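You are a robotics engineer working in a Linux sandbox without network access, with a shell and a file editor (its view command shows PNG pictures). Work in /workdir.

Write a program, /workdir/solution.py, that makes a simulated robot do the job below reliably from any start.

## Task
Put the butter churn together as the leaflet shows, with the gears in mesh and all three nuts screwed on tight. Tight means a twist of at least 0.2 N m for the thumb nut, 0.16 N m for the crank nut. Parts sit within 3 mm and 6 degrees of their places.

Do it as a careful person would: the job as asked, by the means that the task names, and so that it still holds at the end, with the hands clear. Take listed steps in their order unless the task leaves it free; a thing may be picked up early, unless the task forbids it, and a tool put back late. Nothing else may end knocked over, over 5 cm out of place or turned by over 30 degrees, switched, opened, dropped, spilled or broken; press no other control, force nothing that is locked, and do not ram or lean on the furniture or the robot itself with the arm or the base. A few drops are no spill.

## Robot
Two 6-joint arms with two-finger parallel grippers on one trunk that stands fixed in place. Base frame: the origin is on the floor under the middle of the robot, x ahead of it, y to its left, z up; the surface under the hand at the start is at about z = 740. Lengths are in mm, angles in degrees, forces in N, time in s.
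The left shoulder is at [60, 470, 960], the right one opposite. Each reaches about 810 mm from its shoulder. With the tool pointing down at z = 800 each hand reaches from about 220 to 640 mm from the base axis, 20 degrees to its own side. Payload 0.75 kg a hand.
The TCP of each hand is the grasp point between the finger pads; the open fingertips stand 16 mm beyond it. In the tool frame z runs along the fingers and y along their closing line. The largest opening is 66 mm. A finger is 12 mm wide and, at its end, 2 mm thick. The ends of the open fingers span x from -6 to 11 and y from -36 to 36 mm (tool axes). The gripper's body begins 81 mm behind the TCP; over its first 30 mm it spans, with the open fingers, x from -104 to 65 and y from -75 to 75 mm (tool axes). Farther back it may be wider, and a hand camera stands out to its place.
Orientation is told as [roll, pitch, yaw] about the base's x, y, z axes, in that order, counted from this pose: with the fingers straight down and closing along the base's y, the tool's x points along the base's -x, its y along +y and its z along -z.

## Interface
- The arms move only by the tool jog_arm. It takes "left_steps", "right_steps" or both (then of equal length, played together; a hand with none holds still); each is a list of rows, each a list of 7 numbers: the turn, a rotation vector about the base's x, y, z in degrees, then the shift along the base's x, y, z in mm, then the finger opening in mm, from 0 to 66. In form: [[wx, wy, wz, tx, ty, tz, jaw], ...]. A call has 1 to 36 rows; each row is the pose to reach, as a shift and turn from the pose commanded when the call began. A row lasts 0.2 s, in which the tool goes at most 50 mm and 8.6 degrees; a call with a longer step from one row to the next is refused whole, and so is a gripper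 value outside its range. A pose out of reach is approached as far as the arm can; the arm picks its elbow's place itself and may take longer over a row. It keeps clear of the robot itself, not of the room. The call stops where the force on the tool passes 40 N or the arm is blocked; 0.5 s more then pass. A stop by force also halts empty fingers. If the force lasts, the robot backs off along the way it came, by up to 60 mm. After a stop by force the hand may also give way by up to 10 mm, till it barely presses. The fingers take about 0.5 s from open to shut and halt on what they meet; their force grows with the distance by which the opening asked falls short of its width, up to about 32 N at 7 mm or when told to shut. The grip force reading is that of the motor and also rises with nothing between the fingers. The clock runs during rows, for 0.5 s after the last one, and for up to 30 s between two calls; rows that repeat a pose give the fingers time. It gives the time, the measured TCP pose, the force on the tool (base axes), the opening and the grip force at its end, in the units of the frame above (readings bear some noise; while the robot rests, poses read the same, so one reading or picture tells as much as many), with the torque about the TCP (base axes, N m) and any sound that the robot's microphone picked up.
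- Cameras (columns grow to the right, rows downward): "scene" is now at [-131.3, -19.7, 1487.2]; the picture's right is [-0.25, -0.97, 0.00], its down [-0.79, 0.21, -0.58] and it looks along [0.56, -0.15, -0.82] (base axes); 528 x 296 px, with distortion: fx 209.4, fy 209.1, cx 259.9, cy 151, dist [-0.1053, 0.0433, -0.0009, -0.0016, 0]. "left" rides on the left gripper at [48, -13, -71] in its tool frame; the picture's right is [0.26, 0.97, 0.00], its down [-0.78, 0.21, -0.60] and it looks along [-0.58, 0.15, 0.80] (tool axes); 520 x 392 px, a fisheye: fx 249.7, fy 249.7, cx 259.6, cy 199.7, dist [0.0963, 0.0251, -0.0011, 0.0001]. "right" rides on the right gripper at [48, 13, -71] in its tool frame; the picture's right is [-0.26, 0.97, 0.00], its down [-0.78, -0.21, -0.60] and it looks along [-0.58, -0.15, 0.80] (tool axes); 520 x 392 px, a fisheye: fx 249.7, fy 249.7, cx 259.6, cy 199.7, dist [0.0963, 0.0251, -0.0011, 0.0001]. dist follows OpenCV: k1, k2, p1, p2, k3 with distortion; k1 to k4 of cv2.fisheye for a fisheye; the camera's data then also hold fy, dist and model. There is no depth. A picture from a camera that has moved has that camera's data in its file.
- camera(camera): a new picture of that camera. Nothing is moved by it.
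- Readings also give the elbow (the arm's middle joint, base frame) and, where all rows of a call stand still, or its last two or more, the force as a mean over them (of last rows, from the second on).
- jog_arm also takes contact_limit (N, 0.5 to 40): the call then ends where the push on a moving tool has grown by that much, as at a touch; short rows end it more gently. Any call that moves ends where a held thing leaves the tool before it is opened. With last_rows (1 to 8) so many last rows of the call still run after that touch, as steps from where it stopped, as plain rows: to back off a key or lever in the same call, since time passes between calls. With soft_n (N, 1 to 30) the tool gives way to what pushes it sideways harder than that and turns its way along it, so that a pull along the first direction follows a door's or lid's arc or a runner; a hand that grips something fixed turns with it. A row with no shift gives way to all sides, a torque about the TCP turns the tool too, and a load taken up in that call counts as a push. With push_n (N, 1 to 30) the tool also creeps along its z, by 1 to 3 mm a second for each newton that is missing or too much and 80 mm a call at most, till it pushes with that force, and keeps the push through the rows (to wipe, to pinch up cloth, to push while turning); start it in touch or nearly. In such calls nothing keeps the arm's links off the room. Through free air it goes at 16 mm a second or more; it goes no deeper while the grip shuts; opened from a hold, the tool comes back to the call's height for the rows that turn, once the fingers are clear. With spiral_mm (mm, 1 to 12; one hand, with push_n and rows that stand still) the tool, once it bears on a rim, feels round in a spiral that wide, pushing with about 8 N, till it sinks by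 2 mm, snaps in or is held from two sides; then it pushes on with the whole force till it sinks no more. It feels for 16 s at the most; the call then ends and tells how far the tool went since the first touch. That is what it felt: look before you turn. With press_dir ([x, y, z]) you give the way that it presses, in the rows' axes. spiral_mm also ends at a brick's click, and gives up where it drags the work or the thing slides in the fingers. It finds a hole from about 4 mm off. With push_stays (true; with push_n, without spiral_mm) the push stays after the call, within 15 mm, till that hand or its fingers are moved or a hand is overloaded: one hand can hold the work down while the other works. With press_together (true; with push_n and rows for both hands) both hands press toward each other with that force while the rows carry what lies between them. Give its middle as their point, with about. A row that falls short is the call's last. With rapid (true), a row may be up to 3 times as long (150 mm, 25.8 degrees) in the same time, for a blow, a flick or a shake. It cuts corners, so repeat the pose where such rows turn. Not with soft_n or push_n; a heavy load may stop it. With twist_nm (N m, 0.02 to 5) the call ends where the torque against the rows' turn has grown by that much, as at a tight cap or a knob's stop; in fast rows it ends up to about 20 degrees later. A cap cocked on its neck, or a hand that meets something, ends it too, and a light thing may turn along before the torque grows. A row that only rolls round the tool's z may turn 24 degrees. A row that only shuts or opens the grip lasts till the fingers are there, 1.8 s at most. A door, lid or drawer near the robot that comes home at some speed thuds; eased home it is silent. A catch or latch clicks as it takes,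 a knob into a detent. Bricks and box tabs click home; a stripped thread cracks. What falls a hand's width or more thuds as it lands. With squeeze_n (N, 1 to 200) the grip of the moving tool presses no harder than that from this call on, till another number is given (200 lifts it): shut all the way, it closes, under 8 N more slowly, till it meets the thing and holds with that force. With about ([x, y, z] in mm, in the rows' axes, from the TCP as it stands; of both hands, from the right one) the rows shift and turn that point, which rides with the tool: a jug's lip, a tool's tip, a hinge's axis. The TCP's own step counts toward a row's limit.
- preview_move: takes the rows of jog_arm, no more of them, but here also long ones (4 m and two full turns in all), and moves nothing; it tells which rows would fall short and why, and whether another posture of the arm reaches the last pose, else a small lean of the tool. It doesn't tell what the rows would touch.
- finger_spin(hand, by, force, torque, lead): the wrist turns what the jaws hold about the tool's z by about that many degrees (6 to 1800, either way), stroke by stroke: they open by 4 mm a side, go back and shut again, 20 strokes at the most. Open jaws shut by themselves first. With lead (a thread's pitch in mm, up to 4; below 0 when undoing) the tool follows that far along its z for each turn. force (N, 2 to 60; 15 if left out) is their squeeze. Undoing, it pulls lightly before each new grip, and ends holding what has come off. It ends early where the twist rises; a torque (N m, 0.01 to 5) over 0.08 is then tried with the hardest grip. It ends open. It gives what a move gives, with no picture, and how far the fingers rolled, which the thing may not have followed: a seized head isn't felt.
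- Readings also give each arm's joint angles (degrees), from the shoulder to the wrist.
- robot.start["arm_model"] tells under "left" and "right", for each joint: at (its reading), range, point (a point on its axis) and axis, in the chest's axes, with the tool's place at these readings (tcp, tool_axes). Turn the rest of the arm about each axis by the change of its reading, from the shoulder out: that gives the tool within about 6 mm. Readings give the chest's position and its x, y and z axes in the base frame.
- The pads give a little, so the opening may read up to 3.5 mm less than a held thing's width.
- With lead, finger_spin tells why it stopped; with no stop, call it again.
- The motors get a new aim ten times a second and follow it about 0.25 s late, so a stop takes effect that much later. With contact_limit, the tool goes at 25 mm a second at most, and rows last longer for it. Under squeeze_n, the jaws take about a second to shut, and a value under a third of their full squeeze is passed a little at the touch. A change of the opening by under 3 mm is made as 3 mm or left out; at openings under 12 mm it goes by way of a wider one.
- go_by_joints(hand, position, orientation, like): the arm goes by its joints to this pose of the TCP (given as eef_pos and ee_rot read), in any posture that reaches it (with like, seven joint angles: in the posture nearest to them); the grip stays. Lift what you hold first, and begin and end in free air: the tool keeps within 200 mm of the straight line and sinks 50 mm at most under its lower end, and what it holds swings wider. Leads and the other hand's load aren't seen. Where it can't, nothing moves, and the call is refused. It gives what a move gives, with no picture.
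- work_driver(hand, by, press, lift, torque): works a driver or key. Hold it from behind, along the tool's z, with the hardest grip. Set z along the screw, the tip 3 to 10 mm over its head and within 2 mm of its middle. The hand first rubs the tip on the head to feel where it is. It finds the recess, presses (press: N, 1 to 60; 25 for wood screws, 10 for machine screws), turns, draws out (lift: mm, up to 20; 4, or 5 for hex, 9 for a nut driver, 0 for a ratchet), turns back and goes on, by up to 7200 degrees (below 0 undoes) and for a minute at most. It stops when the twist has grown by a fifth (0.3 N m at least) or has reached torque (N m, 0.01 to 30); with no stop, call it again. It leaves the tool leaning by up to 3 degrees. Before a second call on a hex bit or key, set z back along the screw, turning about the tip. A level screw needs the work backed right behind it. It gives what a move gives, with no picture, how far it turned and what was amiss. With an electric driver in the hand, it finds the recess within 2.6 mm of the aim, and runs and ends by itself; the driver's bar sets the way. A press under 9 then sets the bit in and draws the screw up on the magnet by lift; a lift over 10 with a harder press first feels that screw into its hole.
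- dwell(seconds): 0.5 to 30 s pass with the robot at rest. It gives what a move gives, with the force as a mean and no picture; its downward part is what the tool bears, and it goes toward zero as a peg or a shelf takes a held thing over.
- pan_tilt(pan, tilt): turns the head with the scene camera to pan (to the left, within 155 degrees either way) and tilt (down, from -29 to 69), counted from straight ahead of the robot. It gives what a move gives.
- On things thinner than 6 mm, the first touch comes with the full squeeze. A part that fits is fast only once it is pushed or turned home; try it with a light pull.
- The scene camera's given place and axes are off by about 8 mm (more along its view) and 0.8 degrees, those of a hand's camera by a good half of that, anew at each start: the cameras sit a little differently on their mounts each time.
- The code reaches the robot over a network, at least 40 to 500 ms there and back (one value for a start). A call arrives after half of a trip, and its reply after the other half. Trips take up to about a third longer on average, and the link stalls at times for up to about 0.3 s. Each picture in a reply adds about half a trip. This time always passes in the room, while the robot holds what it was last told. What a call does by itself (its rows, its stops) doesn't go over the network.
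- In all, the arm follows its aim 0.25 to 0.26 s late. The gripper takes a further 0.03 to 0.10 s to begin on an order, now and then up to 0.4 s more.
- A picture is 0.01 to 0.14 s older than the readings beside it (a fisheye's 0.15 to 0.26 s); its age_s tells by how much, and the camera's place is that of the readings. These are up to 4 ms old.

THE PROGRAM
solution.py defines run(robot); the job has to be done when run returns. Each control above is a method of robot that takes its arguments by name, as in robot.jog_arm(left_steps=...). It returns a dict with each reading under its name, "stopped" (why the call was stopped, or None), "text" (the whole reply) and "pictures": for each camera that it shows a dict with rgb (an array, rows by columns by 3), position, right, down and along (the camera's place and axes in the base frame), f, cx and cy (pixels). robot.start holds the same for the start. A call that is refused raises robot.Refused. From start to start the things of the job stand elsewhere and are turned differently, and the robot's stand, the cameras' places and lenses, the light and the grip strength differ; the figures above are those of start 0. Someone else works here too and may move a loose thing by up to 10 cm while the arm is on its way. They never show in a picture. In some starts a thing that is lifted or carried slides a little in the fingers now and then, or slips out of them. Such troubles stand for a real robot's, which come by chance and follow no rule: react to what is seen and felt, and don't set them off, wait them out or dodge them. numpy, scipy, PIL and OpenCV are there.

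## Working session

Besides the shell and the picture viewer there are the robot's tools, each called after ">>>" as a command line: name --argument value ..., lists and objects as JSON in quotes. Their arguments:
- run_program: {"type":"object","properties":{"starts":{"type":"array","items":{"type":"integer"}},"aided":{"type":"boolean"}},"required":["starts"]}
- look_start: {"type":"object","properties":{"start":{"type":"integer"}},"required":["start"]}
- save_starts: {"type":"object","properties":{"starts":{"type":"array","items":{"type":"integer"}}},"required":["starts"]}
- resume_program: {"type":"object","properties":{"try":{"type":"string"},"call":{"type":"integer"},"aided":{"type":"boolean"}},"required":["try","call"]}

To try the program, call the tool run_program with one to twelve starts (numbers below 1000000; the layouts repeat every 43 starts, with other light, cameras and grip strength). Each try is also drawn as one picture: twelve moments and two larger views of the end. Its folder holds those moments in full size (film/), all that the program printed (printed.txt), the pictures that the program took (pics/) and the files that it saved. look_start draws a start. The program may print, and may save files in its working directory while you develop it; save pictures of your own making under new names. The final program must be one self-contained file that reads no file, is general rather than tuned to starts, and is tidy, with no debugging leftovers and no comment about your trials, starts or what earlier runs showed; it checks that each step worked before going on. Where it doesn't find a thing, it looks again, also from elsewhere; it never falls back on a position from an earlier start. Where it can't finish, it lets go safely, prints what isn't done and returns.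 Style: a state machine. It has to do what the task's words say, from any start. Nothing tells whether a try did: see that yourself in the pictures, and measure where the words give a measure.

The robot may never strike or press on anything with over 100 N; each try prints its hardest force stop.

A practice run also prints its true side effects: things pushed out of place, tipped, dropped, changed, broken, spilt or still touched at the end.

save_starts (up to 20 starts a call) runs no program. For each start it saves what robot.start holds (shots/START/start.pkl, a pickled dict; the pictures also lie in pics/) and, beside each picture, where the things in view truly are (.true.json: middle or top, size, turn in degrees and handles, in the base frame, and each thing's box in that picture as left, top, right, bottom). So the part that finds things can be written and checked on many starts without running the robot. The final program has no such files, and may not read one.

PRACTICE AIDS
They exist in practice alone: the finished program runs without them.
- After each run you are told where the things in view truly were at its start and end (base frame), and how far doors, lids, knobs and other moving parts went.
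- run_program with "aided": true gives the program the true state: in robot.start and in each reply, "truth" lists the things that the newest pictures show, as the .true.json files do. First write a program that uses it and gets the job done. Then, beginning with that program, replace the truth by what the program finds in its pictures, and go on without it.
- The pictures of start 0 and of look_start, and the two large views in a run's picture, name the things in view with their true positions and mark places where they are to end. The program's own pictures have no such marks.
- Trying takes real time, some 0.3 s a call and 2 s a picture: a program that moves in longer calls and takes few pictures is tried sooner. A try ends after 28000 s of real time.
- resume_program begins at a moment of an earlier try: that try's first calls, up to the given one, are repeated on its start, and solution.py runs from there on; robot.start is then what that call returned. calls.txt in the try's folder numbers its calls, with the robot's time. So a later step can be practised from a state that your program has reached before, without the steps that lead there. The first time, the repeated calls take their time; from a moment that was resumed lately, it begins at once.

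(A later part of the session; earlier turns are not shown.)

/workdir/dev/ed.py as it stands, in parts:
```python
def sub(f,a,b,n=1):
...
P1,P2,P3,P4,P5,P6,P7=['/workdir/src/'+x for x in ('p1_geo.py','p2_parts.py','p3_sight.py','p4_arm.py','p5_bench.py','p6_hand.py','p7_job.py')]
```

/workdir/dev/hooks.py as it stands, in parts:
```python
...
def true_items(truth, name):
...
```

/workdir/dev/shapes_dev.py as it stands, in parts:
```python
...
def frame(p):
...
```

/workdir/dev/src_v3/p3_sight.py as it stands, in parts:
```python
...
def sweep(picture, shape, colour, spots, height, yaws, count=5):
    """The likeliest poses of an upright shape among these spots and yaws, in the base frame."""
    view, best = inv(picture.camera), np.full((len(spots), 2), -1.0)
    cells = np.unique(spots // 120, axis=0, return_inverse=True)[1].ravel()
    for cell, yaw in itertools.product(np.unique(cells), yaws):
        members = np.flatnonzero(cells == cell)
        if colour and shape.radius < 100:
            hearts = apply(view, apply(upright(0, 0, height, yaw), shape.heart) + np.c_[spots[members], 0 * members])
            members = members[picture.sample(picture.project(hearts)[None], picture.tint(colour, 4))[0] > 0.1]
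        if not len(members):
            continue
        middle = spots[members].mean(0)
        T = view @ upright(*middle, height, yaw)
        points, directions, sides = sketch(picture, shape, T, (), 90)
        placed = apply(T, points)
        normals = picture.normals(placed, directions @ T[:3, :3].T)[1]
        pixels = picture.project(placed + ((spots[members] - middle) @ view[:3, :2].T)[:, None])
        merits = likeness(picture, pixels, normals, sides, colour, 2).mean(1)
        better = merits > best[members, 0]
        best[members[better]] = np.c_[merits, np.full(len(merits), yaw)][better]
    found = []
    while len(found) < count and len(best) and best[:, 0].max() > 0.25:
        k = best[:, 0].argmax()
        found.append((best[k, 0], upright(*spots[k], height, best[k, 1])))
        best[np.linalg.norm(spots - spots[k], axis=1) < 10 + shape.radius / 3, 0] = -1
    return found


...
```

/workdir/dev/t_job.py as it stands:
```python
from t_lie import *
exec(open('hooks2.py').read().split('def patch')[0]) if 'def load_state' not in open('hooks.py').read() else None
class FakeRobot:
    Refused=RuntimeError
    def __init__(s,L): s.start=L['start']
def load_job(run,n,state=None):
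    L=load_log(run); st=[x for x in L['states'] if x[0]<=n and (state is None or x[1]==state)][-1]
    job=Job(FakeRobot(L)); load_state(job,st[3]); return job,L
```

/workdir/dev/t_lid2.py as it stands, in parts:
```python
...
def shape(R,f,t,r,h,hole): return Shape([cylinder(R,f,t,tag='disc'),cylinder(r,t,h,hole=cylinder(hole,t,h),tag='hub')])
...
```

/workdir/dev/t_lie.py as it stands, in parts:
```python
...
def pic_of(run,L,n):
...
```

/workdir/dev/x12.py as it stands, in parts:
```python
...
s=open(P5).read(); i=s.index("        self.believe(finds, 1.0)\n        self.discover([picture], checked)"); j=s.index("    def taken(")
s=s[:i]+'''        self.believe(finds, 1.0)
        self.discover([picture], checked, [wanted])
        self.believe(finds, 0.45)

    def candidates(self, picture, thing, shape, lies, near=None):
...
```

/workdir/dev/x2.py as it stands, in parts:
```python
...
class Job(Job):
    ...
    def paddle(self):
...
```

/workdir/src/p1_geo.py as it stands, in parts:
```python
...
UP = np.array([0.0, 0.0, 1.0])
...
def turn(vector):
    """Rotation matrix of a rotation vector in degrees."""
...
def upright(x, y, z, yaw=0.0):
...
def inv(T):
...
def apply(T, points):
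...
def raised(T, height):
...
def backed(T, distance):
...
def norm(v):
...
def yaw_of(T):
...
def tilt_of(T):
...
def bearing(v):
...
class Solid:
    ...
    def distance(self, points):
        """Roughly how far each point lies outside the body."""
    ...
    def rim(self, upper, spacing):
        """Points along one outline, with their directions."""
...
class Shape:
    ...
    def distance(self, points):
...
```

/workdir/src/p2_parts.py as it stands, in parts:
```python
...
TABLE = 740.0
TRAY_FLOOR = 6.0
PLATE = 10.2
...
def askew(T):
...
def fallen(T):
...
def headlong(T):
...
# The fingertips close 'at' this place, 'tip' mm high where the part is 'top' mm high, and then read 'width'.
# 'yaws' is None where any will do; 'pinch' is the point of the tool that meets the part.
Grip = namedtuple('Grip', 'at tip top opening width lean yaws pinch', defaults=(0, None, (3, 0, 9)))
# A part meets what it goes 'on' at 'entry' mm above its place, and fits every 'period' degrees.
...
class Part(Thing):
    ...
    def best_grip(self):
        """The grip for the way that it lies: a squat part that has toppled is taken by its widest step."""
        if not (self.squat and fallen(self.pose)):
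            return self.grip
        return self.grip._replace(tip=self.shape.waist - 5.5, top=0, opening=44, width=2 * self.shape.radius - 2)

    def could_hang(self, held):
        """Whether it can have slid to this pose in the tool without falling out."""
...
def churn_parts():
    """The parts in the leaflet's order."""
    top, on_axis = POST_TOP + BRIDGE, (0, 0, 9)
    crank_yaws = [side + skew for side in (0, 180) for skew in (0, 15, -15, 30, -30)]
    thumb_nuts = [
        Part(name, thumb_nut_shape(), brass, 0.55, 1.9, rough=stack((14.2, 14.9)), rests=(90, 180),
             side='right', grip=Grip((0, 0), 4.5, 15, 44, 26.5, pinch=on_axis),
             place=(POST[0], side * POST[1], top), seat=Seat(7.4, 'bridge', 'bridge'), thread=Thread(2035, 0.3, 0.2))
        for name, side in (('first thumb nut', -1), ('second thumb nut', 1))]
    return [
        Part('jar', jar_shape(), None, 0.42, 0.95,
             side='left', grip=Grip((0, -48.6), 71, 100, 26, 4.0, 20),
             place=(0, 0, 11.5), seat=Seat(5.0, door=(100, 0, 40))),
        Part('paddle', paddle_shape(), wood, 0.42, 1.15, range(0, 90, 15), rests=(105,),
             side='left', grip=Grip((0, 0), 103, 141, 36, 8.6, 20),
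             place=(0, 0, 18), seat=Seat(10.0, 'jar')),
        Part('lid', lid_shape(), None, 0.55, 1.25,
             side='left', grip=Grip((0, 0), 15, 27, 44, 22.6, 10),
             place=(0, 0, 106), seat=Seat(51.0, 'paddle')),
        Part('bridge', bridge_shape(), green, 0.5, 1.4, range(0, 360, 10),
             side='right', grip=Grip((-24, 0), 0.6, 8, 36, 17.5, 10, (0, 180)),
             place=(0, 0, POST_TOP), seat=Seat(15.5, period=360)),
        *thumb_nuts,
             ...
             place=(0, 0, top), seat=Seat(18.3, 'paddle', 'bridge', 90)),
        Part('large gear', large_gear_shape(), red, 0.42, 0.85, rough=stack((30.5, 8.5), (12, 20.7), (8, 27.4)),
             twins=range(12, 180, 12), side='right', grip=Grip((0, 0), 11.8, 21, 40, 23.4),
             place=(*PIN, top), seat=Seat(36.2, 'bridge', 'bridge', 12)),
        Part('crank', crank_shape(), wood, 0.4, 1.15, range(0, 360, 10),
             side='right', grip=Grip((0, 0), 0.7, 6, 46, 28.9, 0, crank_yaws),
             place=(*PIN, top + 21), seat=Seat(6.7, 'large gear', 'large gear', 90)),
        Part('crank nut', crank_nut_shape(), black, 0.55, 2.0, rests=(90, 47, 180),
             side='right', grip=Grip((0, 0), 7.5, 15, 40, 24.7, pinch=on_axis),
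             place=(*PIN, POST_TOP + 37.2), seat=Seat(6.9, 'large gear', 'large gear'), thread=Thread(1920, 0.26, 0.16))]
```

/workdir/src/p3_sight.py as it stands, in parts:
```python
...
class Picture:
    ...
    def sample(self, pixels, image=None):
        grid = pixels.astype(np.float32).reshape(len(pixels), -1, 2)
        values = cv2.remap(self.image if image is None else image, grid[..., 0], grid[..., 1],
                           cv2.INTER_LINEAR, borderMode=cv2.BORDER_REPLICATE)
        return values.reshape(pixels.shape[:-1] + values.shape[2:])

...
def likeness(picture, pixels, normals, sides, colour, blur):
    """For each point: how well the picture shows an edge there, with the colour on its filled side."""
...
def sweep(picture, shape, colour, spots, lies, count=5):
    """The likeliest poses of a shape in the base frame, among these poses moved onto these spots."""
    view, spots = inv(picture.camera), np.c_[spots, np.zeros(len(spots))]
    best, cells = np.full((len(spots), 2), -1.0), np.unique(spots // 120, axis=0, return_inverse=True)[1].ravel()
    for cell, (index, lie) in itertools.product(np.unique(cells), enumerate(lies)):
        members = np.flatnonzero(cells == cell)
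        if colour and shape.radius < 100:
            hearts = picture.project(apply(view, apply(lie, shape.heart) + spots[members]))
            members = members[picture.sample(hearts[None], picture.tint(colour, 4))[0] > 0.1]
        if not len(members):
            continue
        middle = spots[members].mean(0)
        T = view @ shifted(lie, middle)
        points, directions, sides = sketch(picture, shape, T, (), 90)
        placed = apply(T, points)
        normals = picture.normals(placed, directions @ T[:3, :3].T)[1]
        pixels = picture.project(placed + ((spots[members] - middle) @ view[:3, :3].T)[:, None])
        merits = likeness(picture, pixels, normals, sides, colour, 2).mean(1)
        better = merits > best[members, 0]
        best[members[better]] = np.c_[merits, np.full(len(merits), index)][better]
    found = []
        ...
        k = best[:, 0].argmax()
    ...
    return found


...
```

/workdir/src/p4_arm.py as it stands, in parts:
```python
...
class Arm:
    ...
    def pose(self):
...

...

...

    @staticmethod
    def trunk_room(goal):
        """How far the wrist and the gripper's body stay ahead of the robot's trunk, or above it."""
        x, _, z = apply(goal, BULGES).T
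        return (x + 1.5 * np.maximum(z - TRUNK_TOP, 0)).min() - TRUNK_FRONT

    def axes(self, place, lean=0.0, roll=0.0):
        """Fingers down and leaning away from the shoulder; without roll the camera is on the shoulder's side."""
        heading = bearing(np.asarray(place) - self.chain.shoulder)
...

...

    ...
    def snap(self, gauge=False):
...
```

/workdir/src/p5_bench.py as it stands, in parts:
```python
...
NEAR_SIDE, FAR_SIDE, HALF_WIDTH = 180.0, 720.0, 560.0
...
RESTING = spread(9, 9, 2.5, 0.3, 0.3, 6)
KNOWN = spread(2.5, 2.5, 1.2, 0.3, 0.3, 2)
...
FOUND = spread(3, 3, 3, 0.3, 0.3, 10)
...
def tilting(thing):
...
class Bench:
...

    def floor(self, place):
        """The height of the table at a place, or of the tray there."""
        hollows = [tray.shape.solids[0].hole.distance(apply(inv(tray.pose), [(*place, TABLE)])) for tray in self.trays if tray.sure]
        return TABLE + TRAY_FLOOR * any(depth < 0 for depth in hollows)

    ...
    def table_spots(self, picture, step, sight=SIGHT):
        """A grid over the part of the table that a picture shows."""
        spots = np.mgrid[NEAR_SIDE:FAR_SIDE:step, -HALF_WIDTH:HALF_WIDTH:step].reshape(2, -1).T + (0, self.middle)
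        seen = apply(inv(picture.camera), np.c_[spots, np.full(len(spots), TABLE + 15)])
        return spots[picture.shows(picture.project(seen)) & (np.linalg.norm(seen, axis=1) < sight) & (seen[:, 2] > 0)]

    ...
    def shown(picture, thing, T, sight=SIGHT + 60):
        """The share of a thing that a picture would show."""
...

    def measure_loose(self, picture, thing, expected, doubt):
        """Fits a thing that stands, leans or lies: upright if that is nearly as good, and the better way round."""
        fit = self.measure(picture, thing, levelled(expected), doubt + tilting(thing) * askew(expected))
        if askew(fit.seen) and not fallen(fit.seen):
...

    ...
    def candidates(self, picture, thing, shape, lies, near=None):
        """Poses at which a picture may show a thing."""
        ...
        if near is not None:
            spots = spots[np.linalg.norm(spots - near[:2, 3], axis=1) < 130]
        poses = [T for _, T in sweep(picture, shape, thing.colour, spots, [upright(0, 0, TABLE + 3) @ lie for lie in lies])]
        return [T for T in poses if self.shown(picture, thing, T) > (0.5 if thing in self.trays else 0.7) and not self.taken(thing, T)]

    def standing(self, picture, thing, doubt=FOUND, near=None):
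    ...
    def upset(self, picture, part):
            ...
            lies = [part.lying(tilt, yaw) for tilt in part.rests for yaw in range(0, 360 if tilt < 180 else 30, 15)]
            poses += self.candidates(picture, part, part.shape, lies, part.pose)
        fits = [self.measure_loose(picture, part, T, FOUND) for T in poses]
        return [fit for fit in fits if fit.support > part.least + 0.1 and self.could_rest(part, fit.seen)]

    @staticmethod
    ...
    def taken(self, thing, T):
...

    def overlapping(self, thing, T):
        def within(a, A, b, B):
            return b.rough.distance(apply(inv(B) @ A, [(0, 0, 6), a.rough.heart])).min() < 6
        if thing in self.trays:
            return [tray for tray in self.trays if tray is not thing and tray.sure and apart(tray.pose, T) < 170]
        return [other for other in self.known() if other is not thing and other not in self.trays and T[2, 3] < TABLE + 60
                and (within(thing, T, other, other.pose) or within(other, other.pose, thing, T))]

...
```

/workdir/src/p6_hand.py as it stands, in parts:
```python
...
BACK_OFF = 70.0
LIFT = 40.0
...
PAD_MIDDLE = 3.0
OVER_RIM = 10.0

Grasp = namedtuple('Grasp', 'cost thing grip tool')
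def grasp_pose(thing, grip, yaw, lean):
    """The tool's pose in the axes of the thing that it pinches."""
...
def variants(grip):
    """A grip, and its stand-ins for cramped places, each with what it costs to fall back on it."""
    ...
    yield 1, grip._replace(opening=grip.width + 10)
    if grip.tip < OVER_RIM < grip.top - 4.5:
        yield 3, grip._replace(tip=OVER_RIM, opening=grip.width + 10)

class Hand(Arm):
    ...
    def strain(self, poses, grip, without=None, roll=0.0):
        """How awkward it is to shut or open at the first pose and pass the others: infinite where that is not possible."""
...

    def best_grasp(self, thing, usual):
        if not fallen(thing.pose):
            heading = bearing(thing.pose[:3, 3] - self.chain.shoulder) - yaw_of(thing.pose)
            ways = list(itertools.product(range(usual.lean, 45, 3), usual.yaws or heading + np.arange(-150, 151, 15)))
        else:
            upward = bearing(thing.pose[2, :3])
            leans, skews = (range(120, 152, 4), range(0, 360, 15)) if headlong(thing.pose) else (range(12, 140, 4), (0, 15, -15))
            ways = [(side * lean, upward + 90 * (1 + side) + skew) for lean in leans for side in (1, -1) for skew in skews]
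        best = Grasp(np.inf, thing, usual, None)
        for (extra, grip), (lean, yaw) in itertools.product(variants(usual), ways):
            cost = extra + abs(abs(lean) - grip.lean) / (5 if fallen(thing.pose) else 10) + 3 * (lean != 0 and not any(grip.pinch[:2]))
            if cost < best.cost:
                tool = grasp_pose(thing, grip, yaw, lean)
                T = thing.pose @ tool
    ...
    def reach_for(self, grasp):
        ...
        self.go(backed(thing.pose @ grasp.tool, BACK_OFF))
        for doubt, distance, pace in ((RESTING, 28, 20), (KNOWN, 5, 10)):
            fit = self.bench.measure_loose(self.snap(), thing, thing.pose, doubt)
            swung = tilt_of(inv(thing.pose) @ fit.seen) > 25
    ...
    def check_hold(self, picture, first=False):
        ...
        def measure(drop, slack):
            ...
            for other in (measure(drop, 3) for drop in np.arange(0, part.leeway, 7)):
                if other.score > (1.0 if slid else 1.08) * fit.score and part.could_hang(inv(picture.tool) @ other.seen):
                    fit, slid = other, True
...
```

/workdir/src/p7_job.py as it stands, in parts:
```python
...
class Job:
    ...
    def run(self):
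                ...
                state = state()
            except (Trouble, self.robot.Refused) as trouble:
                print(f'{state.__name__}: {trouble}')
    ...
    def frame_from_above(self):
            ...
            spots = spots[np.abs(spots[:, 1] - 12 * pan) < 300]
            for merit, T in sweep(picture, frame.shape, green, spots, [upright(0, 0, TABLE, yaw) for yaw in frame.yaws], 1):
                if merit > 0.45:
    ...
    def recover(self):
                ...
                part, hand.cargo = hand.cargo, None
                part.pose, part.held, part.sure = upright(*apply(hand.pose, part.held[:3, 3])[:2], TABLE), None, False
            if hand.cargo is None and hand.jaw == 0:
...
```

```bash
cd /workdir; for s in 92 93 95 94 96; do echo "--- $s"; tac runs/047_start$s/out.txt | sed '/INJECT/q' | tac | grep -E "^(== .* (find|pick|put_on|survey|set_aside)|[a-z_]+:|INJECT|[0-9]+ discover|  grasp|  [0-9]+ see)" | cut -c1-150 | head -17; done
```

```text
--- 92
INJECT small gear f 0.77 (355.9,-99.1,887.9 yaw -31.1 tilt 0.3)
put_on: the small gear slipped out of the right hand
  573 see frame 0.91/105/2.39 by [ 0.8  0.7  0.8 -0.1  0.1  0. ] err [ 1.  -1.1  0.8] 0.1
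  573 see frame 0.90/104/2.39 by [ 0.8  0.7  0.7 -0.1  0.   0. ] err [ 1.  -1.1  0.7] 0.1
  573 see bridge 0.74/440/2.16 by [ 0.1 -0.2  0.3 -0.1  0.2  0. ] err [-0.4 -0.7  1. ] 0.5
  573 see paddle end 0.83/92/2.66 by [ 0.2 -0.5 -0.1  0.   0.  -3. ]
== 573 find small gear t=1151.8 real=1519
  575 see small gear 0.00/0/0.00 BAD by [ 0. -0.  0.  0.  0.  0.] err [  0.3   0.8 -12. ] 32.0
  575 see large gear 0.75/888/1.36 by [ 2.3 -1.7  0.6  0.   0.   0. ] err [1.7 0.  0.6] 0.6
575 discover small gear -
  577 see small gear 0.59/270/1.32 by [ 1.   2.5  2.9  0.1 -0.  -4.9] err [ 1.2  3.3 -9.1] 27.1
  577 see small gear 0.38/379/0.89 by [-0.1  0.2 -2.3 -0.  -0.  11.6] err [1.4 3.4 7.1] 20.0
577 discover small gear -
  579 see small gear 0.00/0/0.00 BAD by [-0.  0.  0.  0.  0.  0.] err [  0.3   0.8 -12. ] 32.0
579 discover small gear -
find: the small gear is gone from its place
== 581 survey small gear t=1175.2 real=1554
--- 93
INJECT crank nut f 0.92 (278.5,-58.3,928.4 yaw 177.0 tilt 0.4)
put_on: the crank nut slipped out of the right hand
  659 see frame 0.93/218/2.30 by [-0.3  0.7  1.3  0.2  0.1  0.2] err [ 1.1 -0.7  1.3] 0.5
  659 see large gear 0.63/615/1.48 by [-0.4  0.   0.5  0.1 -0.  -0.1] err [ 0.  -1.1  1.6] 0.6
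== 659 find crank nut t=1238.8 real=1659
  661 see crank nut 0.38/68/0.00 BAD by [ 4.7 -4.5  0.1 -0.  -0.  -0. ] err [461.9  34.3 699.1] tilt 88
  661 see crank nut 0.00/0/0.00 BAD by [-4.1  1.9 -1.4 -0.1 -0.2 -0. ] err [465.9  36.3 714.7] tilt 88
661 discover crank nut -
  663 see crank nut 0.53/136/0.00 BAD by [ -6.6 -22.3  -0.4  -0.1   0.    0. ] err [450.6  16.5 698.6] tilt 88
  663 see crank nut 0.18/84/0.00 BAD by [ 3.1  5.1 -2.6 -0.2  0.1 -0. ] err [447.4  21.6 715.9] tilt 88
663 discover crank nut -
  665 see crank nut 0.00/0/0.00 BAD by [-20.7  -5.3  -3.2  -0.1   0.3   7.6] err [436.5  33.5 695.8] tilt 88
665 discover crank nut -
find: the crank nut is gone from its place
== 667 survey crank nut t=1265.5 real=1697
688 discover crank nut -
708 discover crank nut [ 401 -108  753] t89 err [579.   -9.7 712.1] tilt 88
--- 95
INJECT crank nut f 0.69 (337.5,-96.0,917.0 yaw 131.9 tilt 0.6)
put_on: the crank nut slipped out of the right hand
  705 see frame 0.85/185/2.16 by [-0.6  0.3  0.6  0.   0.1  0.1] err [ 4.4 -0.7  0.6] 0.2
  705 see frame 0.84/186/2.14 by [-0.6  0.3  0.5  0.   0.   0.1] err [ 4.4 -0.7  0.5] 0.2
  705 see large gear 0.70/555/1.59 by [-0.2  0.1  2.3 -0.1 -0.1 -0. ] err [ 2.9 -0.9  2.5] -0.1
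== 705 find crank nut t=1579.9 real=2244
  709 see crank nut 0.65/142/1.11 by [ 3.2  0.6  3.7  0.1 -0.2 -0. ] err [ 7.2  1.4 -8.3]
  709 see crank nut 0.35/80/0.00 BAD by [-3.7 -3.4  1.3  0.1 -0.1 -0.4] err [10.8 -2.   1. ]
709 discover crank nut -
  711 see crank nut 0.63/172/1.39 by [ 1.8  1.5  3.   0.1  0.  -0. ] err [ 5.8  2.3 -9. ]
--- 94
INJECT lid f 0.98 (304.6,-31.7,916.4 yaw -41.5 tilt 0.2)
put_on: the lid slipped out of the left hand
  200 see frame 0.72/620/1.75 by [-0.2  0.   0.8  0.  -0.1  0.3] err [-2.1  3.   0.8] 1.4
  200 see paddle 0.76/617/1.91 by [  0.8   0.9   2.2   2.5 -11.   -0.9] err [11.7  3.1 10. ] 0.6 tilt 11
== 200 find lid t=376.4 real=914
  202 see lid 0.56/155/0.89 by [-16.  -12.9   3.5  -0.2  -0.1  -0.1] err [-221.    45.6    3.5] tilt 180
202 discover lid -
  204 see lid 0.36/121/0.00 BAD by [ 19.4 -13.2   1.5  -0.1  -0.1   0.1] err [-185.6   45.3    1.5] tilt 180
204 discover lid -
  206 see lid 0.53/191/0.00 BAD by [-9.4 -8.6  0.1 -0.1  0.2 -0.1] err [-214.4   49.9    0.1] tilt 180
206 discover lid -
find: the lid is gone from its place
== 208 survey lid t=392.4 real=929
227 discover lid - | bridge [ 589 -225  746] err [0.7 4.7 0. ] 0.5 | first thumb nut [ 506 -334  746] err [2.1 4.3 0. ] | second thumb nut [ 596 -353 
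247 discover lid [509 -86 740] err [-1.3  3.8  0. ] tilt 180
  251 see frame 0.76/615/1.82 by [-0.  -0.1  1.2 -0.   0.  -0.3] err [-2.2  2.9  1.2] 1.1
  251 see paddle 0.28/700/0.00 BAD by [ 5.6  4.8 -0.3 -2.9  2.8  2. ] err [-9.1  6.6  7.9] 2.4 tilt 11
--- 96
INJECT bridge f 0.88 (340.9,-65.1,919.9 yaw -7.0 tilt 0.2)
put_on: the bridge slipped out of the right hand
  272 see frame 0.74/355/1.77 by [-0.  -0.2  0.4 -0.1  0.1  0. ] err [1.  0.6 0.4] -0.0
== 272 find bridge t=501.5 real=1011
  275 see bridge 0.24/547/0.00 BAD by [38.8  0.4  2.5 -0.1 -0.3 -4. ] err [-26.5  18.7  35.5] 30.0 tilt 154
  275 see large gear 0.79/832/1.12 by [ 1.1  0.4  0.8 -0.   0.   0.3] err [1.9 0.2 0.8] -0.0
  275 see crank 0.75/392/1.55 by [-0.9  1.3  2.4  0.2 -0.3  1.1] err [0.7 1.1 2.4] 1.2
  275 see crank nut 0.82/226/2.03 by [-0.6  1.6  3.5 -0.2 -0.3  0. ] err [-0.   1.   3.5]
  275 see crank nut 0.64/307/1.65 by [-1.1 -0.8 -7.2  0.2 -0.3 -0. ] err [ 1.   0.3 21.5]
275 discover bridge [388 -67 761] t27 err [-18.9  15.2  54.5] -178.4 tilt 154
== 275 pick bridge t=505.2 real=1038
  grasp right bridge at [388. -67. 761.] cost 4.7 lean 40 tip 0.6 open 36 world 15 j [  11.   77. -105.] room 6.6 stretch 551
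  277 see bridge 0.72/605/1.82 by [0.7 1.1 1.1 0.3 0.1 0.2] err [-20.4  15.   55.2] -178.2 tilt 154
  277 see bridge 0.22/605/0.00 BAD by [  7.   -1.8   6.6  -0.1  -0.2 -10.3] err [-25.4  20.3  39.6] 171.5 tilt 154
  279 see bridge 0.61/473/1.62 by [ 0.  -0.6  0.2 -0.1 -0.3  0.1] err [-20.2  15.6  55.3] -178.1 tilt 154
  279 see bridge 0.18/492/0.00 BAD by [ 7.7  1.3  6.8 -0.1 -0.2 -6.2] err [-27.4  18.6  39.8] 175.7 tilt 154
  286 see bridge* 0.62/333/1.50 by [ 0.  -0.   0.1  0.1 -0.5  0.2] err [-20.6  16.2  56.2] -178.0 tilt 154
```

```bash
cd /workdir/dev; cp -r ../src src_v5; cat ed.py; cat show.py | head -14 | cut -c1-200; cat > t_plate.py <<'E'
from t_job import *
job,L=load_job('047_start92',573,'find'); b=job.bench; g=b.named[sys.argv[1]]
def best(hand,thing,usual,leans):
    heading = bearing(thing.pose[:3, 3] - hand.chain.shoulder) - yaw_of(thing.pose)
    out=(np.inf,)
    for (extra,grip),lean,yaw in itertools.product(variants(usual),leans,heading+np.arange(-180,180,15)):
        cost=extra+abs(lean)/10
        if cost<out[0]:
            T=thing.pose@grasp_pose(thing,grip,yaw,lean)
            cost+=hand.strain([T, backed(T, BACK_OFF / 2), backed(T, BACK_OFF), raised(T, LIFT)], grip, thing)
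            if cost<out[0]: out=(round(cost,1),lean,round(yaw-heading))
    return out
for x,y in [(61,-44),(58,-70),(50,-78),(0,-78),(-20,-70),(-45,-60),(-58,-35),(60,45),(-50,60),(80,-20),(85,-60),(30,-102),(-85,-30)]:
    on=abs(x)<70 and abs(y)<88
    g.pose=b.frame.pose@upright(x,y,PLATE*on)
    print((x,y),[(s[0],best(h,g,g.grip,range(0,45,3)),best(h,g,g.grip,range(45,70,3)),best(h,g,g.grip,range(-15,-60,-3))) for s,h in job.hands.items()],flush=True)
E
python3 t_plate.py "small gear" 2>&1 | sed 's/np.float64//g'| cut -c1-200
```

```text
def sub(f,a,b,n=1):
    s=open(f).read(); assert s.count(a)>=1,(f,a); assert n==0 or s.count(a)==1,('many',f,a); open(f,'w').write(s.replace(a,b))
P1,P2,P3,P4,P5,P6,P7=['/workdir/src/'+x for x in ('p1_geo.py','p2_parts.py','p3_sight.py','p4_arm.py','p5_bench.py','p6_hand.py','p7_job.py')]
# usage: show.py run cols size [zoom] calls...
from lib import *
import glob
_files={}
def load_pic(run,n,side=None):
    if run not in _files:
        calls=[e['n'] for e in load_log(run)['log'] if e['name']=='camera']
        fs=sorted(glob.glob(f'/workdir/runs/{run}/pics/*.json'),key=lambda f:int(os.path.basename(f).split('_')[0]))
        fs=[f[:-5] for f in fs if not f.endswith('.true.json')]
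        _files[run]=dict(zip(calls,fs[-len(calls):]))
    f=_files[run][n]
    d=json.load(open(f+'.json')); d['rgb']=np.array(Image.open(f+'.png').convert('RGB')); return Picture(d)
def load_log(run): return pickle.load(open(f'/workdir/runs/{run}/log.pkl','rb'))
if __name__=='__main__':
(61, -44) [('l', (inf,), (inf,), (inf,)), ('r', ((10.0), 39, 120), ((9.0), 48, 105), ((4.6), -39, -60))]
(58, -70) [('l', (inf,), (inf,), (inf,)), ('r', ((9.2), 42, 90), ((8.8), 48, 105), ((8.2), -36, -45))]
(50, -78) [('l', (inf,), (inf,), (inf,)), ('r', ((9.3), 42, 90), ((8.9), 45, 75), ((8.6), -39, -45))]
(0, -78) [('l', (inf,), (inf,), (inf,)), ('r', ((19.8), 42, -15), ((14.5), 51, 45), ((11.7), -45, -165))]
(-20, -70) [('l', (inf,), (inf,), (inf,)), ('r', (inf,), ((12.6), 57, 45), ((9.6), -45, -150))]
(-45, -60) [('l', (inf,), (inf,), (inf,)), ('r', (inf,), (inf,), ((13.3), -45, -165))]
(-58, -35) [('l', (inf,), (inf,), (inf,)), ('r', (inf,), (inf,), (inf,))]
(60, 45) [('l', (inf,), ((9.0), 51, -75), ((5.6), -45, 105)), ('r', (inf,), (inf,), (inf,))]
(-50, 60) [('l', (inf,), ((19.8), 57, -15), ((18.2), -48, 165)), ('r', (inf,), (inf,), (inf,))]
(80, -20) [('l', (inf,), (inf,), (inf,)), ('r', (inf,), ((13.9), 54, 90), ((8.6), -30, -75))]
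(85, -60) [('l', (inf,), (inf,), (inf,)), ('r', ((6.3), 39, 120), ((11.8), 45, 90), ((4.2), -27, -45))]
(30, -102) [('l', (inf,), (inf,), (inf,)), ('r', (inf,), ((7.8), 48, 45), ((6.8), -36, -120))]
(-85, -30) [('l', (inf,), (inf,), (inf,)), ('r', (inf,), (inf,), (inf,))]
```

```bash
cd /workdir/dev; cat > t_inj.py <<'E'
from t_job import *
for run,n0,ns in (('047_start88',190,(192,194,196)),('047_start90',175,(177,179,181)),('047_start89',347,(349,351,353)),('047_start94',251,(251,))):
    job,L=load_job(run,n0); b=job.bench; g=b.named['paddle']; jar=b.named['jar']
    for n in ns:
        p,s=pic_of(run,L,n); t=true_items(s['truth'],'paddle')
        print(run,n,[(x['centre'],x['foot_top_z'],x['tilt']) for x in t], 'jar',np.round(jar.pose[:3,3]))
        t0=time.time(); fits=[]
        for tilt in (12,22,32):
            lies=[raised(upright(0,0,0,h)@pose((min(42-88*np.tan(np.radians(tilt)),0),0,0),turn((0,tilt,0)))@upright(0,0,0,y),jar.pose[2,3]+14) for h in range(0,360,15) for y in (0,30,60)]
            for m,T in sweep(p,g.shape,g.colour,jar.pose[None,:2,3],lies,1):
                f=b.measure(p,g,T,FOUND+tilting(g)); U=inv(jar.pose)@f.seen; h=bearing(U[:2,2])
                print('   ',tilt,'m %.2f sup %.2f/%d score %.2f'%(m,f.support,f.count,f.score),'foot',np.round(apply(upright(0,0,0,-h),U[:3,3]),1),'tilt %.0f head %.0f'%(tilt_of(U),h+yaw_of(jar.pose)))
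        print('    t %.1f'%(time.time()-t0))
E
python3 t_inj.py 2>&1 | sed 's/np.float64//g'| cut -c1-200
```

```text
047_start88 192 [([275.0, -54.0, 819.0], [734.0, 905.0], 36)] jar [292. -44. 751.]
    12 m 0.32 sup 0.49/499 score 1.13 foot [-19.3  -8.5  28.7] tilt 32 head -183
    22 m 0.27 sup 0.36/647 score 0.00 foot [-1.2 -1.2 13.6] tilt 16 head 76
    32 m 0.33 sup 0.57/432 score 1.52 foot [-24.8   4.1  11.7] tilt 35 head -175
    t 2.2
047_start88 194 [([275.0, -54.0, 819.0], [734.0, 905.0], 36)] jar [292. -44. 751.]
    12 m 0.48 sup 0.64/683 score 1.48 foot [-23.1   3.3  18.4] tilt 35 head -175
    22 m 0.45 sup 0.65/748 score 1.50 foot [-23.8   3.6  17.1] tilt 36 head -174
    32 m 0.46 sup 0.65/718 score 1.54 foot [-24.4   3.9  15.8] tilt 36 head -174
    t 2.0
047_start88 196 [([275.0, -54.0, 819.0], [734.0, 905.0], 36)] jar [292. -44. 751.]
    12 m 0.42 sup 0.53/710 score 1.24 foot [-25.7  -0.6  19.4] tilt 33 head -177
    22 m 0.51 sup 0.45/485 score 0.83 foot [-1.3  6.9 13.9] tilt 26 head 66
    32 m 0.36 sup 0.41/609 score 0.00 foot [-11.7  -7.   12.4] tilt 28 head 66
    t 1.7
047_start90 177 [([281.0, -57.0, 832.0], [748.0, 916.0], 22)] jar [293. -40. 752.]
    12 m 0.59 sup 0.70/547 score 1.58 foot [-10.5  -1.1  17.3] tilt 22 head -120
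    22 m 0.32 sup 0.45/642 score 1.03 foot [-7.8 -2.4  5.3] tilt 23 head -78
    32 m 0.57 sup 0.69/548 score 1.58 foot [-10.4  -0.9  16.6] tilt 22 head -119
    t 1.4
047_start90 179 [([281.0, -57.0, 832.0], [748.0, 916.0], 22)] jar [293. -40. 752.]
    12 m 0.73 sup 0.78/674 score 1.55 foot [-9.3 -2.1 20.7] tilt 22 head -120
    22 m 0.38 sup 0.72/632 score 1.53 foot [-9.2  0.1 14.2] tilt 21 head -124
    32 m 0.57 sup 0.67/665 score 1.49 foot [-9.1  0.3  9.5] tilt 23 head -117
    t 1.2
047_start90 181 [([281.0, -57.0, 832.0], [748.0, 916.0], 22)] jar [293. -40. 752.]
    12 m 0.49 sup 0.69/707 score 1.33 foot [-10.2   0.   15.6] tilt 22 head -119
    22 m 0.43 sup 0.48/696 score 0.90 foot [ 9.9  3.1 15.3] tilt 11 head -125
    32 m 0.44 sup 0.70/701 score 1.35 foot [-9.6  0.1 13.3] tilt 23 head -118
    t 1.2
047_start89 349 [([274.0, -28.0, 831.0], [747.0, 916.0], 28)] jar [288. -43. 751.]
    12 m 0.49 sup 0.59/621 score 0.72 foot [-9.8  3.4 15. ] tilt 18 head 127
    32 m 0.51 sup 0.52/605 score 0.82 foot [-9.4  0.4 12.5] tilt 20 head 123
    t 1.0
047_start89 351 [([274.0, -28.0, 831.0], [747.0, 916.0], 28)] jar [288. -43. 751.]
    12 m 0.43 sup 0.56/706 score 1.32 foot [-15.5  -1.1  21.2] tilt 28 head -218
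    22 m 0.28 sup 0.59/728 score 1.31 foot [-11.1  -1.1  18.3] tilt 20 head -193
    32 m 0.27 sup 0.55/588 score 1.19 foot [-19.5  -2.9  16.2] tilt 23 head -153
    t 1.3
047_start89 353 [([274.0, -28.0, 831.0], [747.0, 916.0], 28)] jar [288. -43. 751.]
    12 m 0.62 sup 0.56/643 score 1.34 foot [-7.9  0.7 13.5] tilt 18 head 81
    22 m 0.50 sup 0.69/748 score 1.50 foot [-17.8  -3.8  20.1] tilt 30 head -216
    32 m 0.49 sup 0.69/748 score 1.50 foot [-18.1  -3.5  19.1] tilt 30 head -216
    t 1.3
047_start94 251 [([283.0, -48.0, 829.0], [751.0, 906.0], 11)] jar [295. -45. 753.]
    12 m 0.78 sup 0.77/615 score 1.91 foot [ 0.1 -0.3  9.4] tilt 12 head -181
    22 m 0.46 sup 0.77/617 score 1.91 foot [-0.  -0.2  9. ] tilt 12 head -181
    32 m 0.31 sup 0.76/615 score 1.91 foot [-0.  -0.2  9. ] tilt 12 head -181
    t 1.3
```

```bash
cd /workdir/dev; cat > e.py <<'E'
from ed import *
sub(P3,'''        grid = pixels.astype(np.float32).reshape(len(pixels), -1, 2)
        values = cv2.remap(self.image if image is None else image, grid[..., 0], grid[..., 1],
                           cv2.INTER_LINEAR, borderMode=cv2.BORDER_REPLICATE)
        return values.reshape(pixels.shape[:-1] + values.shape[2:])''','''        image = self.image if image is None else image
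        if not pixels.size:
            return np.zeros(pixels.shape[:-1] + image.shape[2:])
        grid = pixels.astype(np.float32).reshape(len(pixels), -1, 2)
        values = cv2.remap(image, grid[..., 0], grid[..., 1], cv2.INTER_LINEAR, borderMode=cv2.BORDER_REPLICATE)
        return values.reshape(pixels.shape[:-1] + image.shape[2:])''')
sub(P3,'''    view, spots = inv(picture.camera), np.c_[spots, np.zeros(len(spots))]
    best, cells = np.full((len(spots), 2), -1.0), np.unique(spots // 120, axis=0, return_inverse=True)[1].ravel()
''','''    view, best = inv(picture.camera), np.full((len(spots), 2), -1.0)
    cells = np.unique(spots[:, :2] // 120, axis=0, return_inverse=True)[1].ravel()
''')
sub(P3,'''        merits = likeness(picture, pixels, normals, sides, colour, 2).mean(1)
        better''','''        merits = likeness(picture, pixels, normals, sides, colour, 2).sum(1) / max(len(points), 1)
        better''')
sub(P2,'''# 'yaws' is None where any will do; 'pinch' is the point of the tool that meets the part.
Grip = namedtuple('Grip', 'at tip top opening width lean yaws pinch', defaults=(0, None, (3, 0, 9)))''',
'''# 'yaws' is None where any will do; 'pinch' is the point of the tool that meets the part; 'high' is the tips' height beside a rim.
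Grip = namedtuple('Grip', 'at tip top opening width lean yaws pinch high', defaults=(0, None, (3, 0, 9), None))''')
sub(P2,"44, 26.5, pinch=on_axis)","44, 26.5, pinch=on_axis, high=10)")
sub(P2,"40, 24.7, pinch=on_axis)","40, 24.7, pinch=on_axis, high=10)")
sub(P2,"rests=(105,),","rests=(90, 105),")
sub(P2,"141, 36, 8.6, 20)","141, 36, 8.6, 20, high=111)")
sub(P6,'''    if grip.tip < OVER_RIM < grip.top - 4.5:
        yield 3, grip._replace(tip=OVER_RIM, opening=grip.width + 10)''','''    if grip.high:
        yield 3, grip._replace(tip=grip.high, opening=grip.width + 10)''')
sub(P6,"OVER_RIM = 10.0\n","")
sub(P2,"top=0, opening=44, width=2 * self.shape.radius - 2)","top=0, opening=44, width=2 * self.shape.radius - 2, high=None)")
sub(P6,'''    def best_grasp(self, thing, usual):
        if not fallen(thing.pose):
            heading = bearing(thing.pose[:3, 3] - self.chain.shoulder) - yaw_of(thing.pose)
            ways = list(itertools.product(range(usual.lean, 45, 3), usual.yaws or heading + np.arange(-150, 151, 15)))
        else:
            upward = bearing(thing.pose[2, :3])
            leans, skews = (range(120, 152, 4), range(0, 360, 15)) if headlong(thing.pose) else (range(12, 140, 4), (0, 15, -15))
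            ways = [(side * lean, upward + 90 * (1 + side) + skew) for lean in leans for side in (1, -1) for skew in skews]
        best = Grasp(np.inf, thing, usual, None)
        for (extra, grip), (lean, yaw) in itertools.product(variants(usual), ways):
            cost = extra + abs(abs(lean) - grip.lean) / (5 if fallen(thing.pose) else 10) + 3 * (lean != 0 and not any(grip.pinch[:2]))
            if cost < best.cost:
''','''    def ways_to(self, thing, grip):
        """The leans and yaws, in the thing's axes, at which the tool may take it, each with what it costs."""
        if fallen(thing.pose):
            upward = bearing(thing.pose[2, :3])
            leans, skews = (range(120, 152, 4), range(0, 360, 15)) if headlong(thing.pose) else (range(12, 140, 4), (0, 15, -15))
            return [(abs(lean - grip.lean) / 5, side * lean, upward + 90 * (1 + side) + skew)
                    for lean in leans for side in (1, -1) for skew in skews]
        heading = bearing(thing.pose[:3, 3] - self.chain.shoulder) - yaw_of(thing.pose)
        return [((abs(lean) - grip.lean) / 10 + 3 * (lean != 0 and not any(grip.pinch[:2])) + 5 * (not 0 <= lean < 45), lean, yaw)
                for lean in (*range(grip.lean, 58, 3), *range(-27, -49, -3))
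                for yaw in grip.yaws or heading + np.arange(-165, 166, 15)]

    def best_grasp(self, thing, usual):
        best = Grasp(np.inf, thing, usual, None)
        for (extra, grip), (cost, lean, yaw) in itertools.product(variants(usual), self.ways_to(thing, usual)):
            cost += extra
            if cost < best.cost:
''')
sub(P6,'''        for doubt, distance, pace in ((RESTING, 28, 20), (KNOWN, 5, 10)):
            fit = self.bench.measure_loose(self.snap(), thing, thing.pose, doubt)''','''        for doubt, sway, distance, pace in ((RESTING, 1, 28, 20), (KNOWN, 0.1, 5, 10)):
            fit = self.bench.measure_loose(self.snap(), thing, thing.pose, doubt, sway)''')
sub(P6,'''                if other.score > (1.0 if slid else 1.08) * fit.score and part.could_hang(inv(picture.tool) @ other.seen):''',
'''                margin = (1.0 if slid else 1.08) * np.sqrt(max(fit.count / max(other.count, 1), 1))
                if other.score > margin * fit.score and part.could_hang(inv(picture.tool) @ other.seen):''')
sub(P5,'''    def measure_loose(self, picture, thing, expected, doubt):''','''    def measure_loose(self, picture, thing, expected, doubt, sway=1.0):''')
sub(P5,'''doubt + tilting(thing) * askew(expected))''','''doubt + sway * tilting(thing) * askew(expected))''')
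sub(P5,'''    def floor(self, place):
        """The height of the table at a place, or of the tray there."""
''','''    def on_plate(self, places):
        """Which places lie within the outline of the frame's plate."""
        return self.frame.shape.solids[0].distance(apply(inv(self.frame.pose), places) * (1, 1, 0) + UP) < 0

    def floor(self, place):
        """The height of the table at a place, or of the tray or the frame's plate there."""
        if self.on_plate([(*place, TABLE)])[0]:
            return TABLE + PLATE
''')
sub(P5,'''        spots = np.mgrid[NEAR_SIDE:FAR_SIDE:step, -HALF_WIDTH:HALF_WIDTH:step].reshape(2, -1).T + (0, self.middle)
        seen = apply(inv(picture.camera), np.c_[spots, np.full(len(spots), TABLE + 15)])
''','''        spots = np.mgrid[NEAR_SIDE:FAR_SIDE:step, -HALF_WIDTH:HALF_WIDTH:step, :1].reshape(3, -1).T + (0, self.middle, TABLE)
        seen = apply(inv(picture.camera), spots + 15 * UP)
''')
sub(P5,'''            spots = spots[np.linalg.norm(spots - near[:2, 3], axis=1) < 130]
        poses = [T for _, T in sweep(picture, shape, thing.colour, spots, [upright(0, 0, TABLE + 3) @ lie for lie in lies])]
        return [T for T in poses if self.shown(picture, thing, T) > (0.5 if thing in self.trays else 0.7) and not self.taken(thing, T)]
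''','''            spots = spots[np.linalg.norm(spots - near[:3, 3], axis=1) < 130]
        beside_ring = self.on_plate(spots) & (np.linalg.norm(spots - self.frame.pose[:3, 3], axis=1) > 58)
        spots[:, 2] += np.where(beside_ring, PLATE, TRAY_FLOOR / 2)
        poses = [T for _, T in sweep(picture, shape, thing.colour, spots, lies)]
        return [T for T in poses if self.shown(picture, thing, T) > (0.5 if thing in self.trays else 0.7) and not self.taken(thing, T)]

    def leaning_in_jar(self, picture, paddle):
        """Poses at which a picture may show the paddle with its foot beside the socket and its shaft on the jar's rim."""
        poses, jar = [], self.named['jar']
        for tilt in (12, 20, 28, 36) if self.shown(picture, jar, jar.pose) > 0.7 else ():
            leaning = pose((12 - tilt, 0, 17), turn((0, tilt, 0)))
            lies = [upright(0, 0, 0, heading) @ leaning @ upright(0, 0, 0, yaw) for heading in range(0, 360, 15) for yaw in (0, 30, 60)]
            poses += [T for _, T in sweep(picture, paddle.shape, paddle.colour, jar.pose[None, :3, 3], lies)]
        return poses
''')
sub(P5,'''            poses += self.candidates(picture, part, part.shape, lies, part.pose)
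''','''            poses += self.candidates(picture, part, part.shape, lies, part.pose)
        if self.goes_into(part, self.named['jar']):
            poses += self.leaning_in_jar(picture, part)
''')
sub(P5,'''    def overlapping(self, thing, T):
        def within(a, A, b, B):
            return b.rough.distance(apply(inv(B) @ A, [(0, 0, 6), a.rough.heart])).min() < 6
''','''    @staticmethod
    def goes_into(thing, other):
        return (thing.name, other.name) == ('paddle', 'jar') and other.local is not None

    def overlapping(self, thing, T):
        def within(a, A, b, B):
            return b.rough.distance(apply(inv(B) @ A, [(0, 0, 6), a.rough.heart])).min() < (2 if self.frame in (a, b) else 6)
''')
sub(P5,'''                and (within(thing, T, other, other.pose) or within(other, other.pose, thing, T))]''',
'''                and not self.goes_into(thing, other) and (within(thing, T, other, other.pose) or within(other, other.pose, thing, T))]''')
sub(P7,"[upright(0, 0, TABLE, yaw) for yaw in frame.yaws], 1):","[upright(0, 0, 0, yaw) for yaw in frame.yaws], 1):")
sub(P7,"except (Trouble, self.robot.Refused) as trouble:","except (Trouble, self.robot.Refused, np.linalg.LinAlgError, cv2.error) as trouble:")
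sub(P7,'''                part.pose, part.held, part.sure = upright(*apply(hand.pose, part.held[:3, 3])[:2], TABLE), None, False''',
'''                below = apply(hand.pose, part.held[:3, 3])[:2]
                part.pose, part.held, part.sure = upright(*below, self.bench.floor(below)), None, False''')
E
python3 e.py && cat lib.py | head -20; grep -n "frame.pose" ../src/p7_job.py | head -5
```

```text
# dev: loads the source modules into one namespace
import glob, pickle, os, sys, json
for _f in sorted(glob.glob('/workdir/src/p[1-9]*.py')): exec(compile(open(_f).read(), _f, 'exec'))
from PIL import Image, ImageDraw
np.set_printoptions(suppress=True, linewidth=200, precision=2)
def draw(pic, items, sc=2, box=None):
    im = Image.fromarray(pic.rgb).resize((pic.size[0]*sc, pic.size[1]*sc), Image.BICUBIC); d = ImageDraw.Draw(im)
    for uv, col in items:
        for u, v in (uv+.5)*sc-.5: d.rectangle((u-.5, v-.5, u+.5, v+.5), fill=col)
    if box is not None: im = im.crop([int(x*sc) for x in box])
    return im.rotate(180)
def grid(ims, cols, out='/workdir/pics/m.png'):
    w = max(i.width for i in ims); h = max(i.height for i in ims)
    W = Image.new('RGB', (w*cols, h*((len(ims)+cols-1)//cols)))
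    for k, i in enumerate(ims): W.paste(i, (w*(k % cols), h*(k//cols)))
    W.save(out)
def zoom(pic, uv, size=390, col='magenta', pad=12):
    m = (uv.min(0)+uv.max(0))/2; h = np.ptp(uv, axis=0).max()/2+pad; sc = int(np.ceil(size/2/h))
    return draw(pic, [(uv, col)] if col else [], sc, (*(m-h), *(m+h))).resize((size, size), Image.LANCZOS)
class Fake:
47:        return apart(frame.pose, self.bench.lane()[-1]) < 25 or any(part.local is not None for part in self.bench.parts)
67:            picture = hand.view(apply(frame.pose, (0, 0, 50)), distance, lean, roll, gauge=True)
69:            fit = self.bench.measure(picture, frame, frame.pose, spread(8, 8, 0.3, 0.2, 0.2, 5),
95:            error = apply(inv(bench.frame.pose), fit.seen[:3, 3]) - part.place
165:        posts = sorted((POST, POST * (1, -1)), key=lambda post: -apply(frame.pose, (*post, 0))[1])
```

```bash
cd /workdir/dev; for s in 88 89 90 92 95; do echo $s $(grep -A3 -E "^INJECT" ../runs/047_start$s/out.txt | grep -E "recover" | cut -d' ' -f2,4,5 | tr '\n' ';'); done; python3 mk.py dev "job.bench.named['lid'].done or job.setbacks[job.part]>=5" 047_start88:177:recover
```

```text
88 182 paddle t=432.5;
89 176 paddle t=317.0;
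90 167 paddle t=362.4;
92 169 paddle t=360.2;321 first thumb;565 small gear;
95 192 lid t=437.4;252 bridge t=555.9;697 crank nut;Traceback (most recent call last):
  File "/workdir/dev/mk.py", line 8, in <module>
    n,state,part,blob=[x for x in L['states'] if x[0]==int(n) and (not st or x[1]==st[0])][0]
                      ~~~~~~~~~~~~~~~~~~~~~~~~~~~~~~~~~~~~~~~~~~~~~~~~~~~~~~~~~~~~~~~~~~~~^^^
IndexError: list index out of range
```

>>> resume_program --try "047_start88" --call 177 --aided true

```text
start 88: the program ran to its end; ended at 417 s after 0 calls; force stops 0; side effects: churn paddle is still touched; picture: runs/048_start88/film.png
truly, at the start (base frame, mm): churn frame middle [523.0, 40.0, 814.0], turned -90.0 degrees; churn jar middle [591.0, 201.0, 796.0], turned -90.0 degrees; churn paddle middle [589.0, 448.0, 817.0], turned -90.0 degrees; churn lid middle [589.0, 334.0, 759.0], turned -90.0 degrees; churn bridge middle [578.0, -180.0, 768.0], turned -90.0 degrees; small gear middle [538.0, -112.0, 754.0], turned -90.0 degrees; large gear middle [456.0, -128.0, 760.0], turned -90.0 degrees; crank middle [421.0, -377.0, 757.0], turned 158.0 degrees; thumb nut middle [679.0, -383.0, 754.0], turned -98.0 degrees; thumb nut middle [505.0, -310.0, 753.0], turned -2.0 degrees; crank nut middle [498.0, -230.0, 755.0], turned -90.0 degrees; coffee jug middle [627.0, 700.0, 975.0], turned 0.0 degrees; tablet dish middle [490.0, 895.0, 910.0], turned 180.0 degrees; radio volume knob middle [749.0, 688.0, 956.0], turned to 0.0 degrees (shut 0.0, open 270.0); radio tuning knob middle [749.0, 641.0, 956.0], turned to 0.0 degrees (shut 0.0, open 270.0); right buffet top drawer middle [575.0, 900.0, 776.0], slid to 0.0 (shut 0.0, open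 290.0)
truly, at the end (base frame, mm): churn frame middle [291.0, -48.0, 814.0], turned -97.0 degrees; churn jar middle [291.0, -49.0, 802.0], turned -129.0 degrees; churn paddle middle [589.0, 447.0, 857.0], turned -90.0 degrees; churn lid middle [589.0, 334.0, 759.0], turned -90.0 degrees; churn bridge middle [578.0, -180.0, 768.0], turned -90.0 degrees; small gear middle [538.0, -112.0, 754.0], turned -90.0 degrees; large gear middle [456.0, -128.0, 760.0], turned -90.0 degrees; crank middle [421.0, -377.0, 757.0], turned 158.0 degrees; thumb nut middle [679.0, -383.0, 754.0], turned -98.0 degrees; thumb nut middle [505.0, -310.0, 753.0], turned -2.0 degrees; crank nut middle [498.0, -230.0, 755.0], turned -90.0 degrees; enamel tray middle [589.0, 320.0, 750.0], turned -90.0 degrees; blue t-shirt middle [769.0, 416.0, 773.0], its own corners (two of the hem, then the upper outer ends) [[705.0, 414.0, 741.0], [759.0, 410.0, 741.0], [805.0, 318.0, 741.0], [716.0, 489.0, 741.0]], the middle of its top edge [836.0, 404.0, 742.0], 18% lying open; coffee jug middle [627.0, 700.0, 975.0], turned 0.0 degrees; radio middle [800.0, 740.0, 996.0], turned -90.0 degrees; enamel tray middle [517.0, -210.0, 747.0], turned -90.0 degrees
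truly, parts that move: radio volume knob turns from 0 (shut) to 270 (open) degrees: 0 at the start, 0 to 0 on the way, 0 at the end; radio tuning knob turns from 0 (shut) to 270 (open) degrees: 0 at the start, 0 to 0 on the way, 0 at the end; right buffet top drawer slides from 0 (shut) to 290 (open) mm: 0 at the start, 0 to 0 on the way, 0 at the end
Traceback (most recent call last):
  File "solution.py", line 1470, in __init__
    super().__init__(robot, side)
    ~~~~~~~~~~~~~~~~^^^^^^^^^^^^^
  File "solution.py", line 907, in __init__
    self.told_mount = inv(self.chain.forward(self.joints)[0]) @ Picture(start['pictures'][side]).told
                                                                        ~~~~~~~~~~~~~~~~~^^^^^^
KeyError: 'right'
Traceback (most recent call last):
KeyError: 'right' calls 0 cpu 1 MB 91
```

```bash
cd /workdir/dev; python3 mk.py dev "job.bench.named['lid'].done or job.setbacks[job.part]>=5" 047_start88:182:recover
```

```text
resume 047_start88 at call 182 recover paddle
2360 lines
```

>>> resume_program --try "047_start88" --call 182 --aided true

```text
start 88: the program ran to its end; ended at 586 s after 74 calls; force stops 0; side effects: none; picture: runs/049_start88/film.png
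truly, at the start (base frame, mm): churn frame middle [523.0, 40.0, 814.0], turned -90.0 degrees; churn jar middle [591.0, 201.0, 796.0], turned -90.0 degrees; churn paddle middle [589.0, 448.0, 817.0], turned -90.0 degrees; churn lid middle [589.0, 334.0, 759.0], turned -90.0 degrees; churn bridge middle [578.0, -180.0, 768.0], turned -90.0 degrees; small gear middle [538.0, -112.0, 754.0], turned -90.0 degrees; large gear middle [456.0, -128.0, 760.0], turned -90.0 degrees; crank middle [421.0, -377.0, 757.0], turned 158.0 degrees; thumb nut middle [679.0, -383.0, 754.0], turned -98.0 degrees; thumb nut middle [505.0, -310.0, 753.0], turned -2.0 degrees; crank nut middle [498.0, -230.0, 755.0], turned -90.0 degrees; coffee jug middle [627.0, 700.0, 975.0], turned 0.0 degrees; tablet dish middle [490.0, 895.0, 910.0], turned 180.0 degrees; radio volume knob middle [749.0, 688.0, 956.0], turned to 0.0 degrees (shut 0.0, open 270.0); radio tuning knob middle [749.0, 641.0, 956.0], turned to 0.0 degrees (shut 0.0, open 270.0); right buffet top drawer middle [575.0, 900.0, 776.0], slid to 0.0 (shut 0.0, open 290.0)
truly, at the end (base frame, mm): churn frame middle [291.0, -48.0, 814.0], turned -97.0 degrees; churn jar middle [291.0, -50.0, 802.0], turned -128.0 degrees; churn paddle middle [291.0, -51.0, 829.0], turned -115.0 degrees; churn lid middle [292.0, -50.0, 859.0], turned -141.0 degrees; churn bridge middle [578.0, -180.0, 768.0], turned -90.0 degrees; small gear middle [538.0, -112.0, 754.0], turned -90.0 degrees; large gear middle [456.0, -128.0, 760.0], turned -90.0 degrees; crank middle [421.0, -377.0, 757.0], turned 158.0 degrees; thumb nut middle [679.0, -383.0, 754.0], turned -98.0 degrees; thumb nut middle [505.0, -310.0, 753.0], turned -2.0 degrees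; crank nut middle [498.0, -230.0, 755.0], turned -90.0 degrees; enamel tray middle [517.0, -210.0, 747.0], turned -90.0 degrees
truly, parts that move: radio volume knob turns from 0 (shut) to 270 (open) degrees: 0 at the start, 0 to 0 on the way, 0 at the end; radio tuning knob turns from 0 (shut) to 270 (open) degrees: 0 at the start, 0 to 0 on the way, 0 at the end; right buffet top drawer slides from 0 (shut) to 290 (open) mm: 0 at the start, 0 to 0 on the way, 0 at the end
 calls 256 cpu 25 MB 119
```

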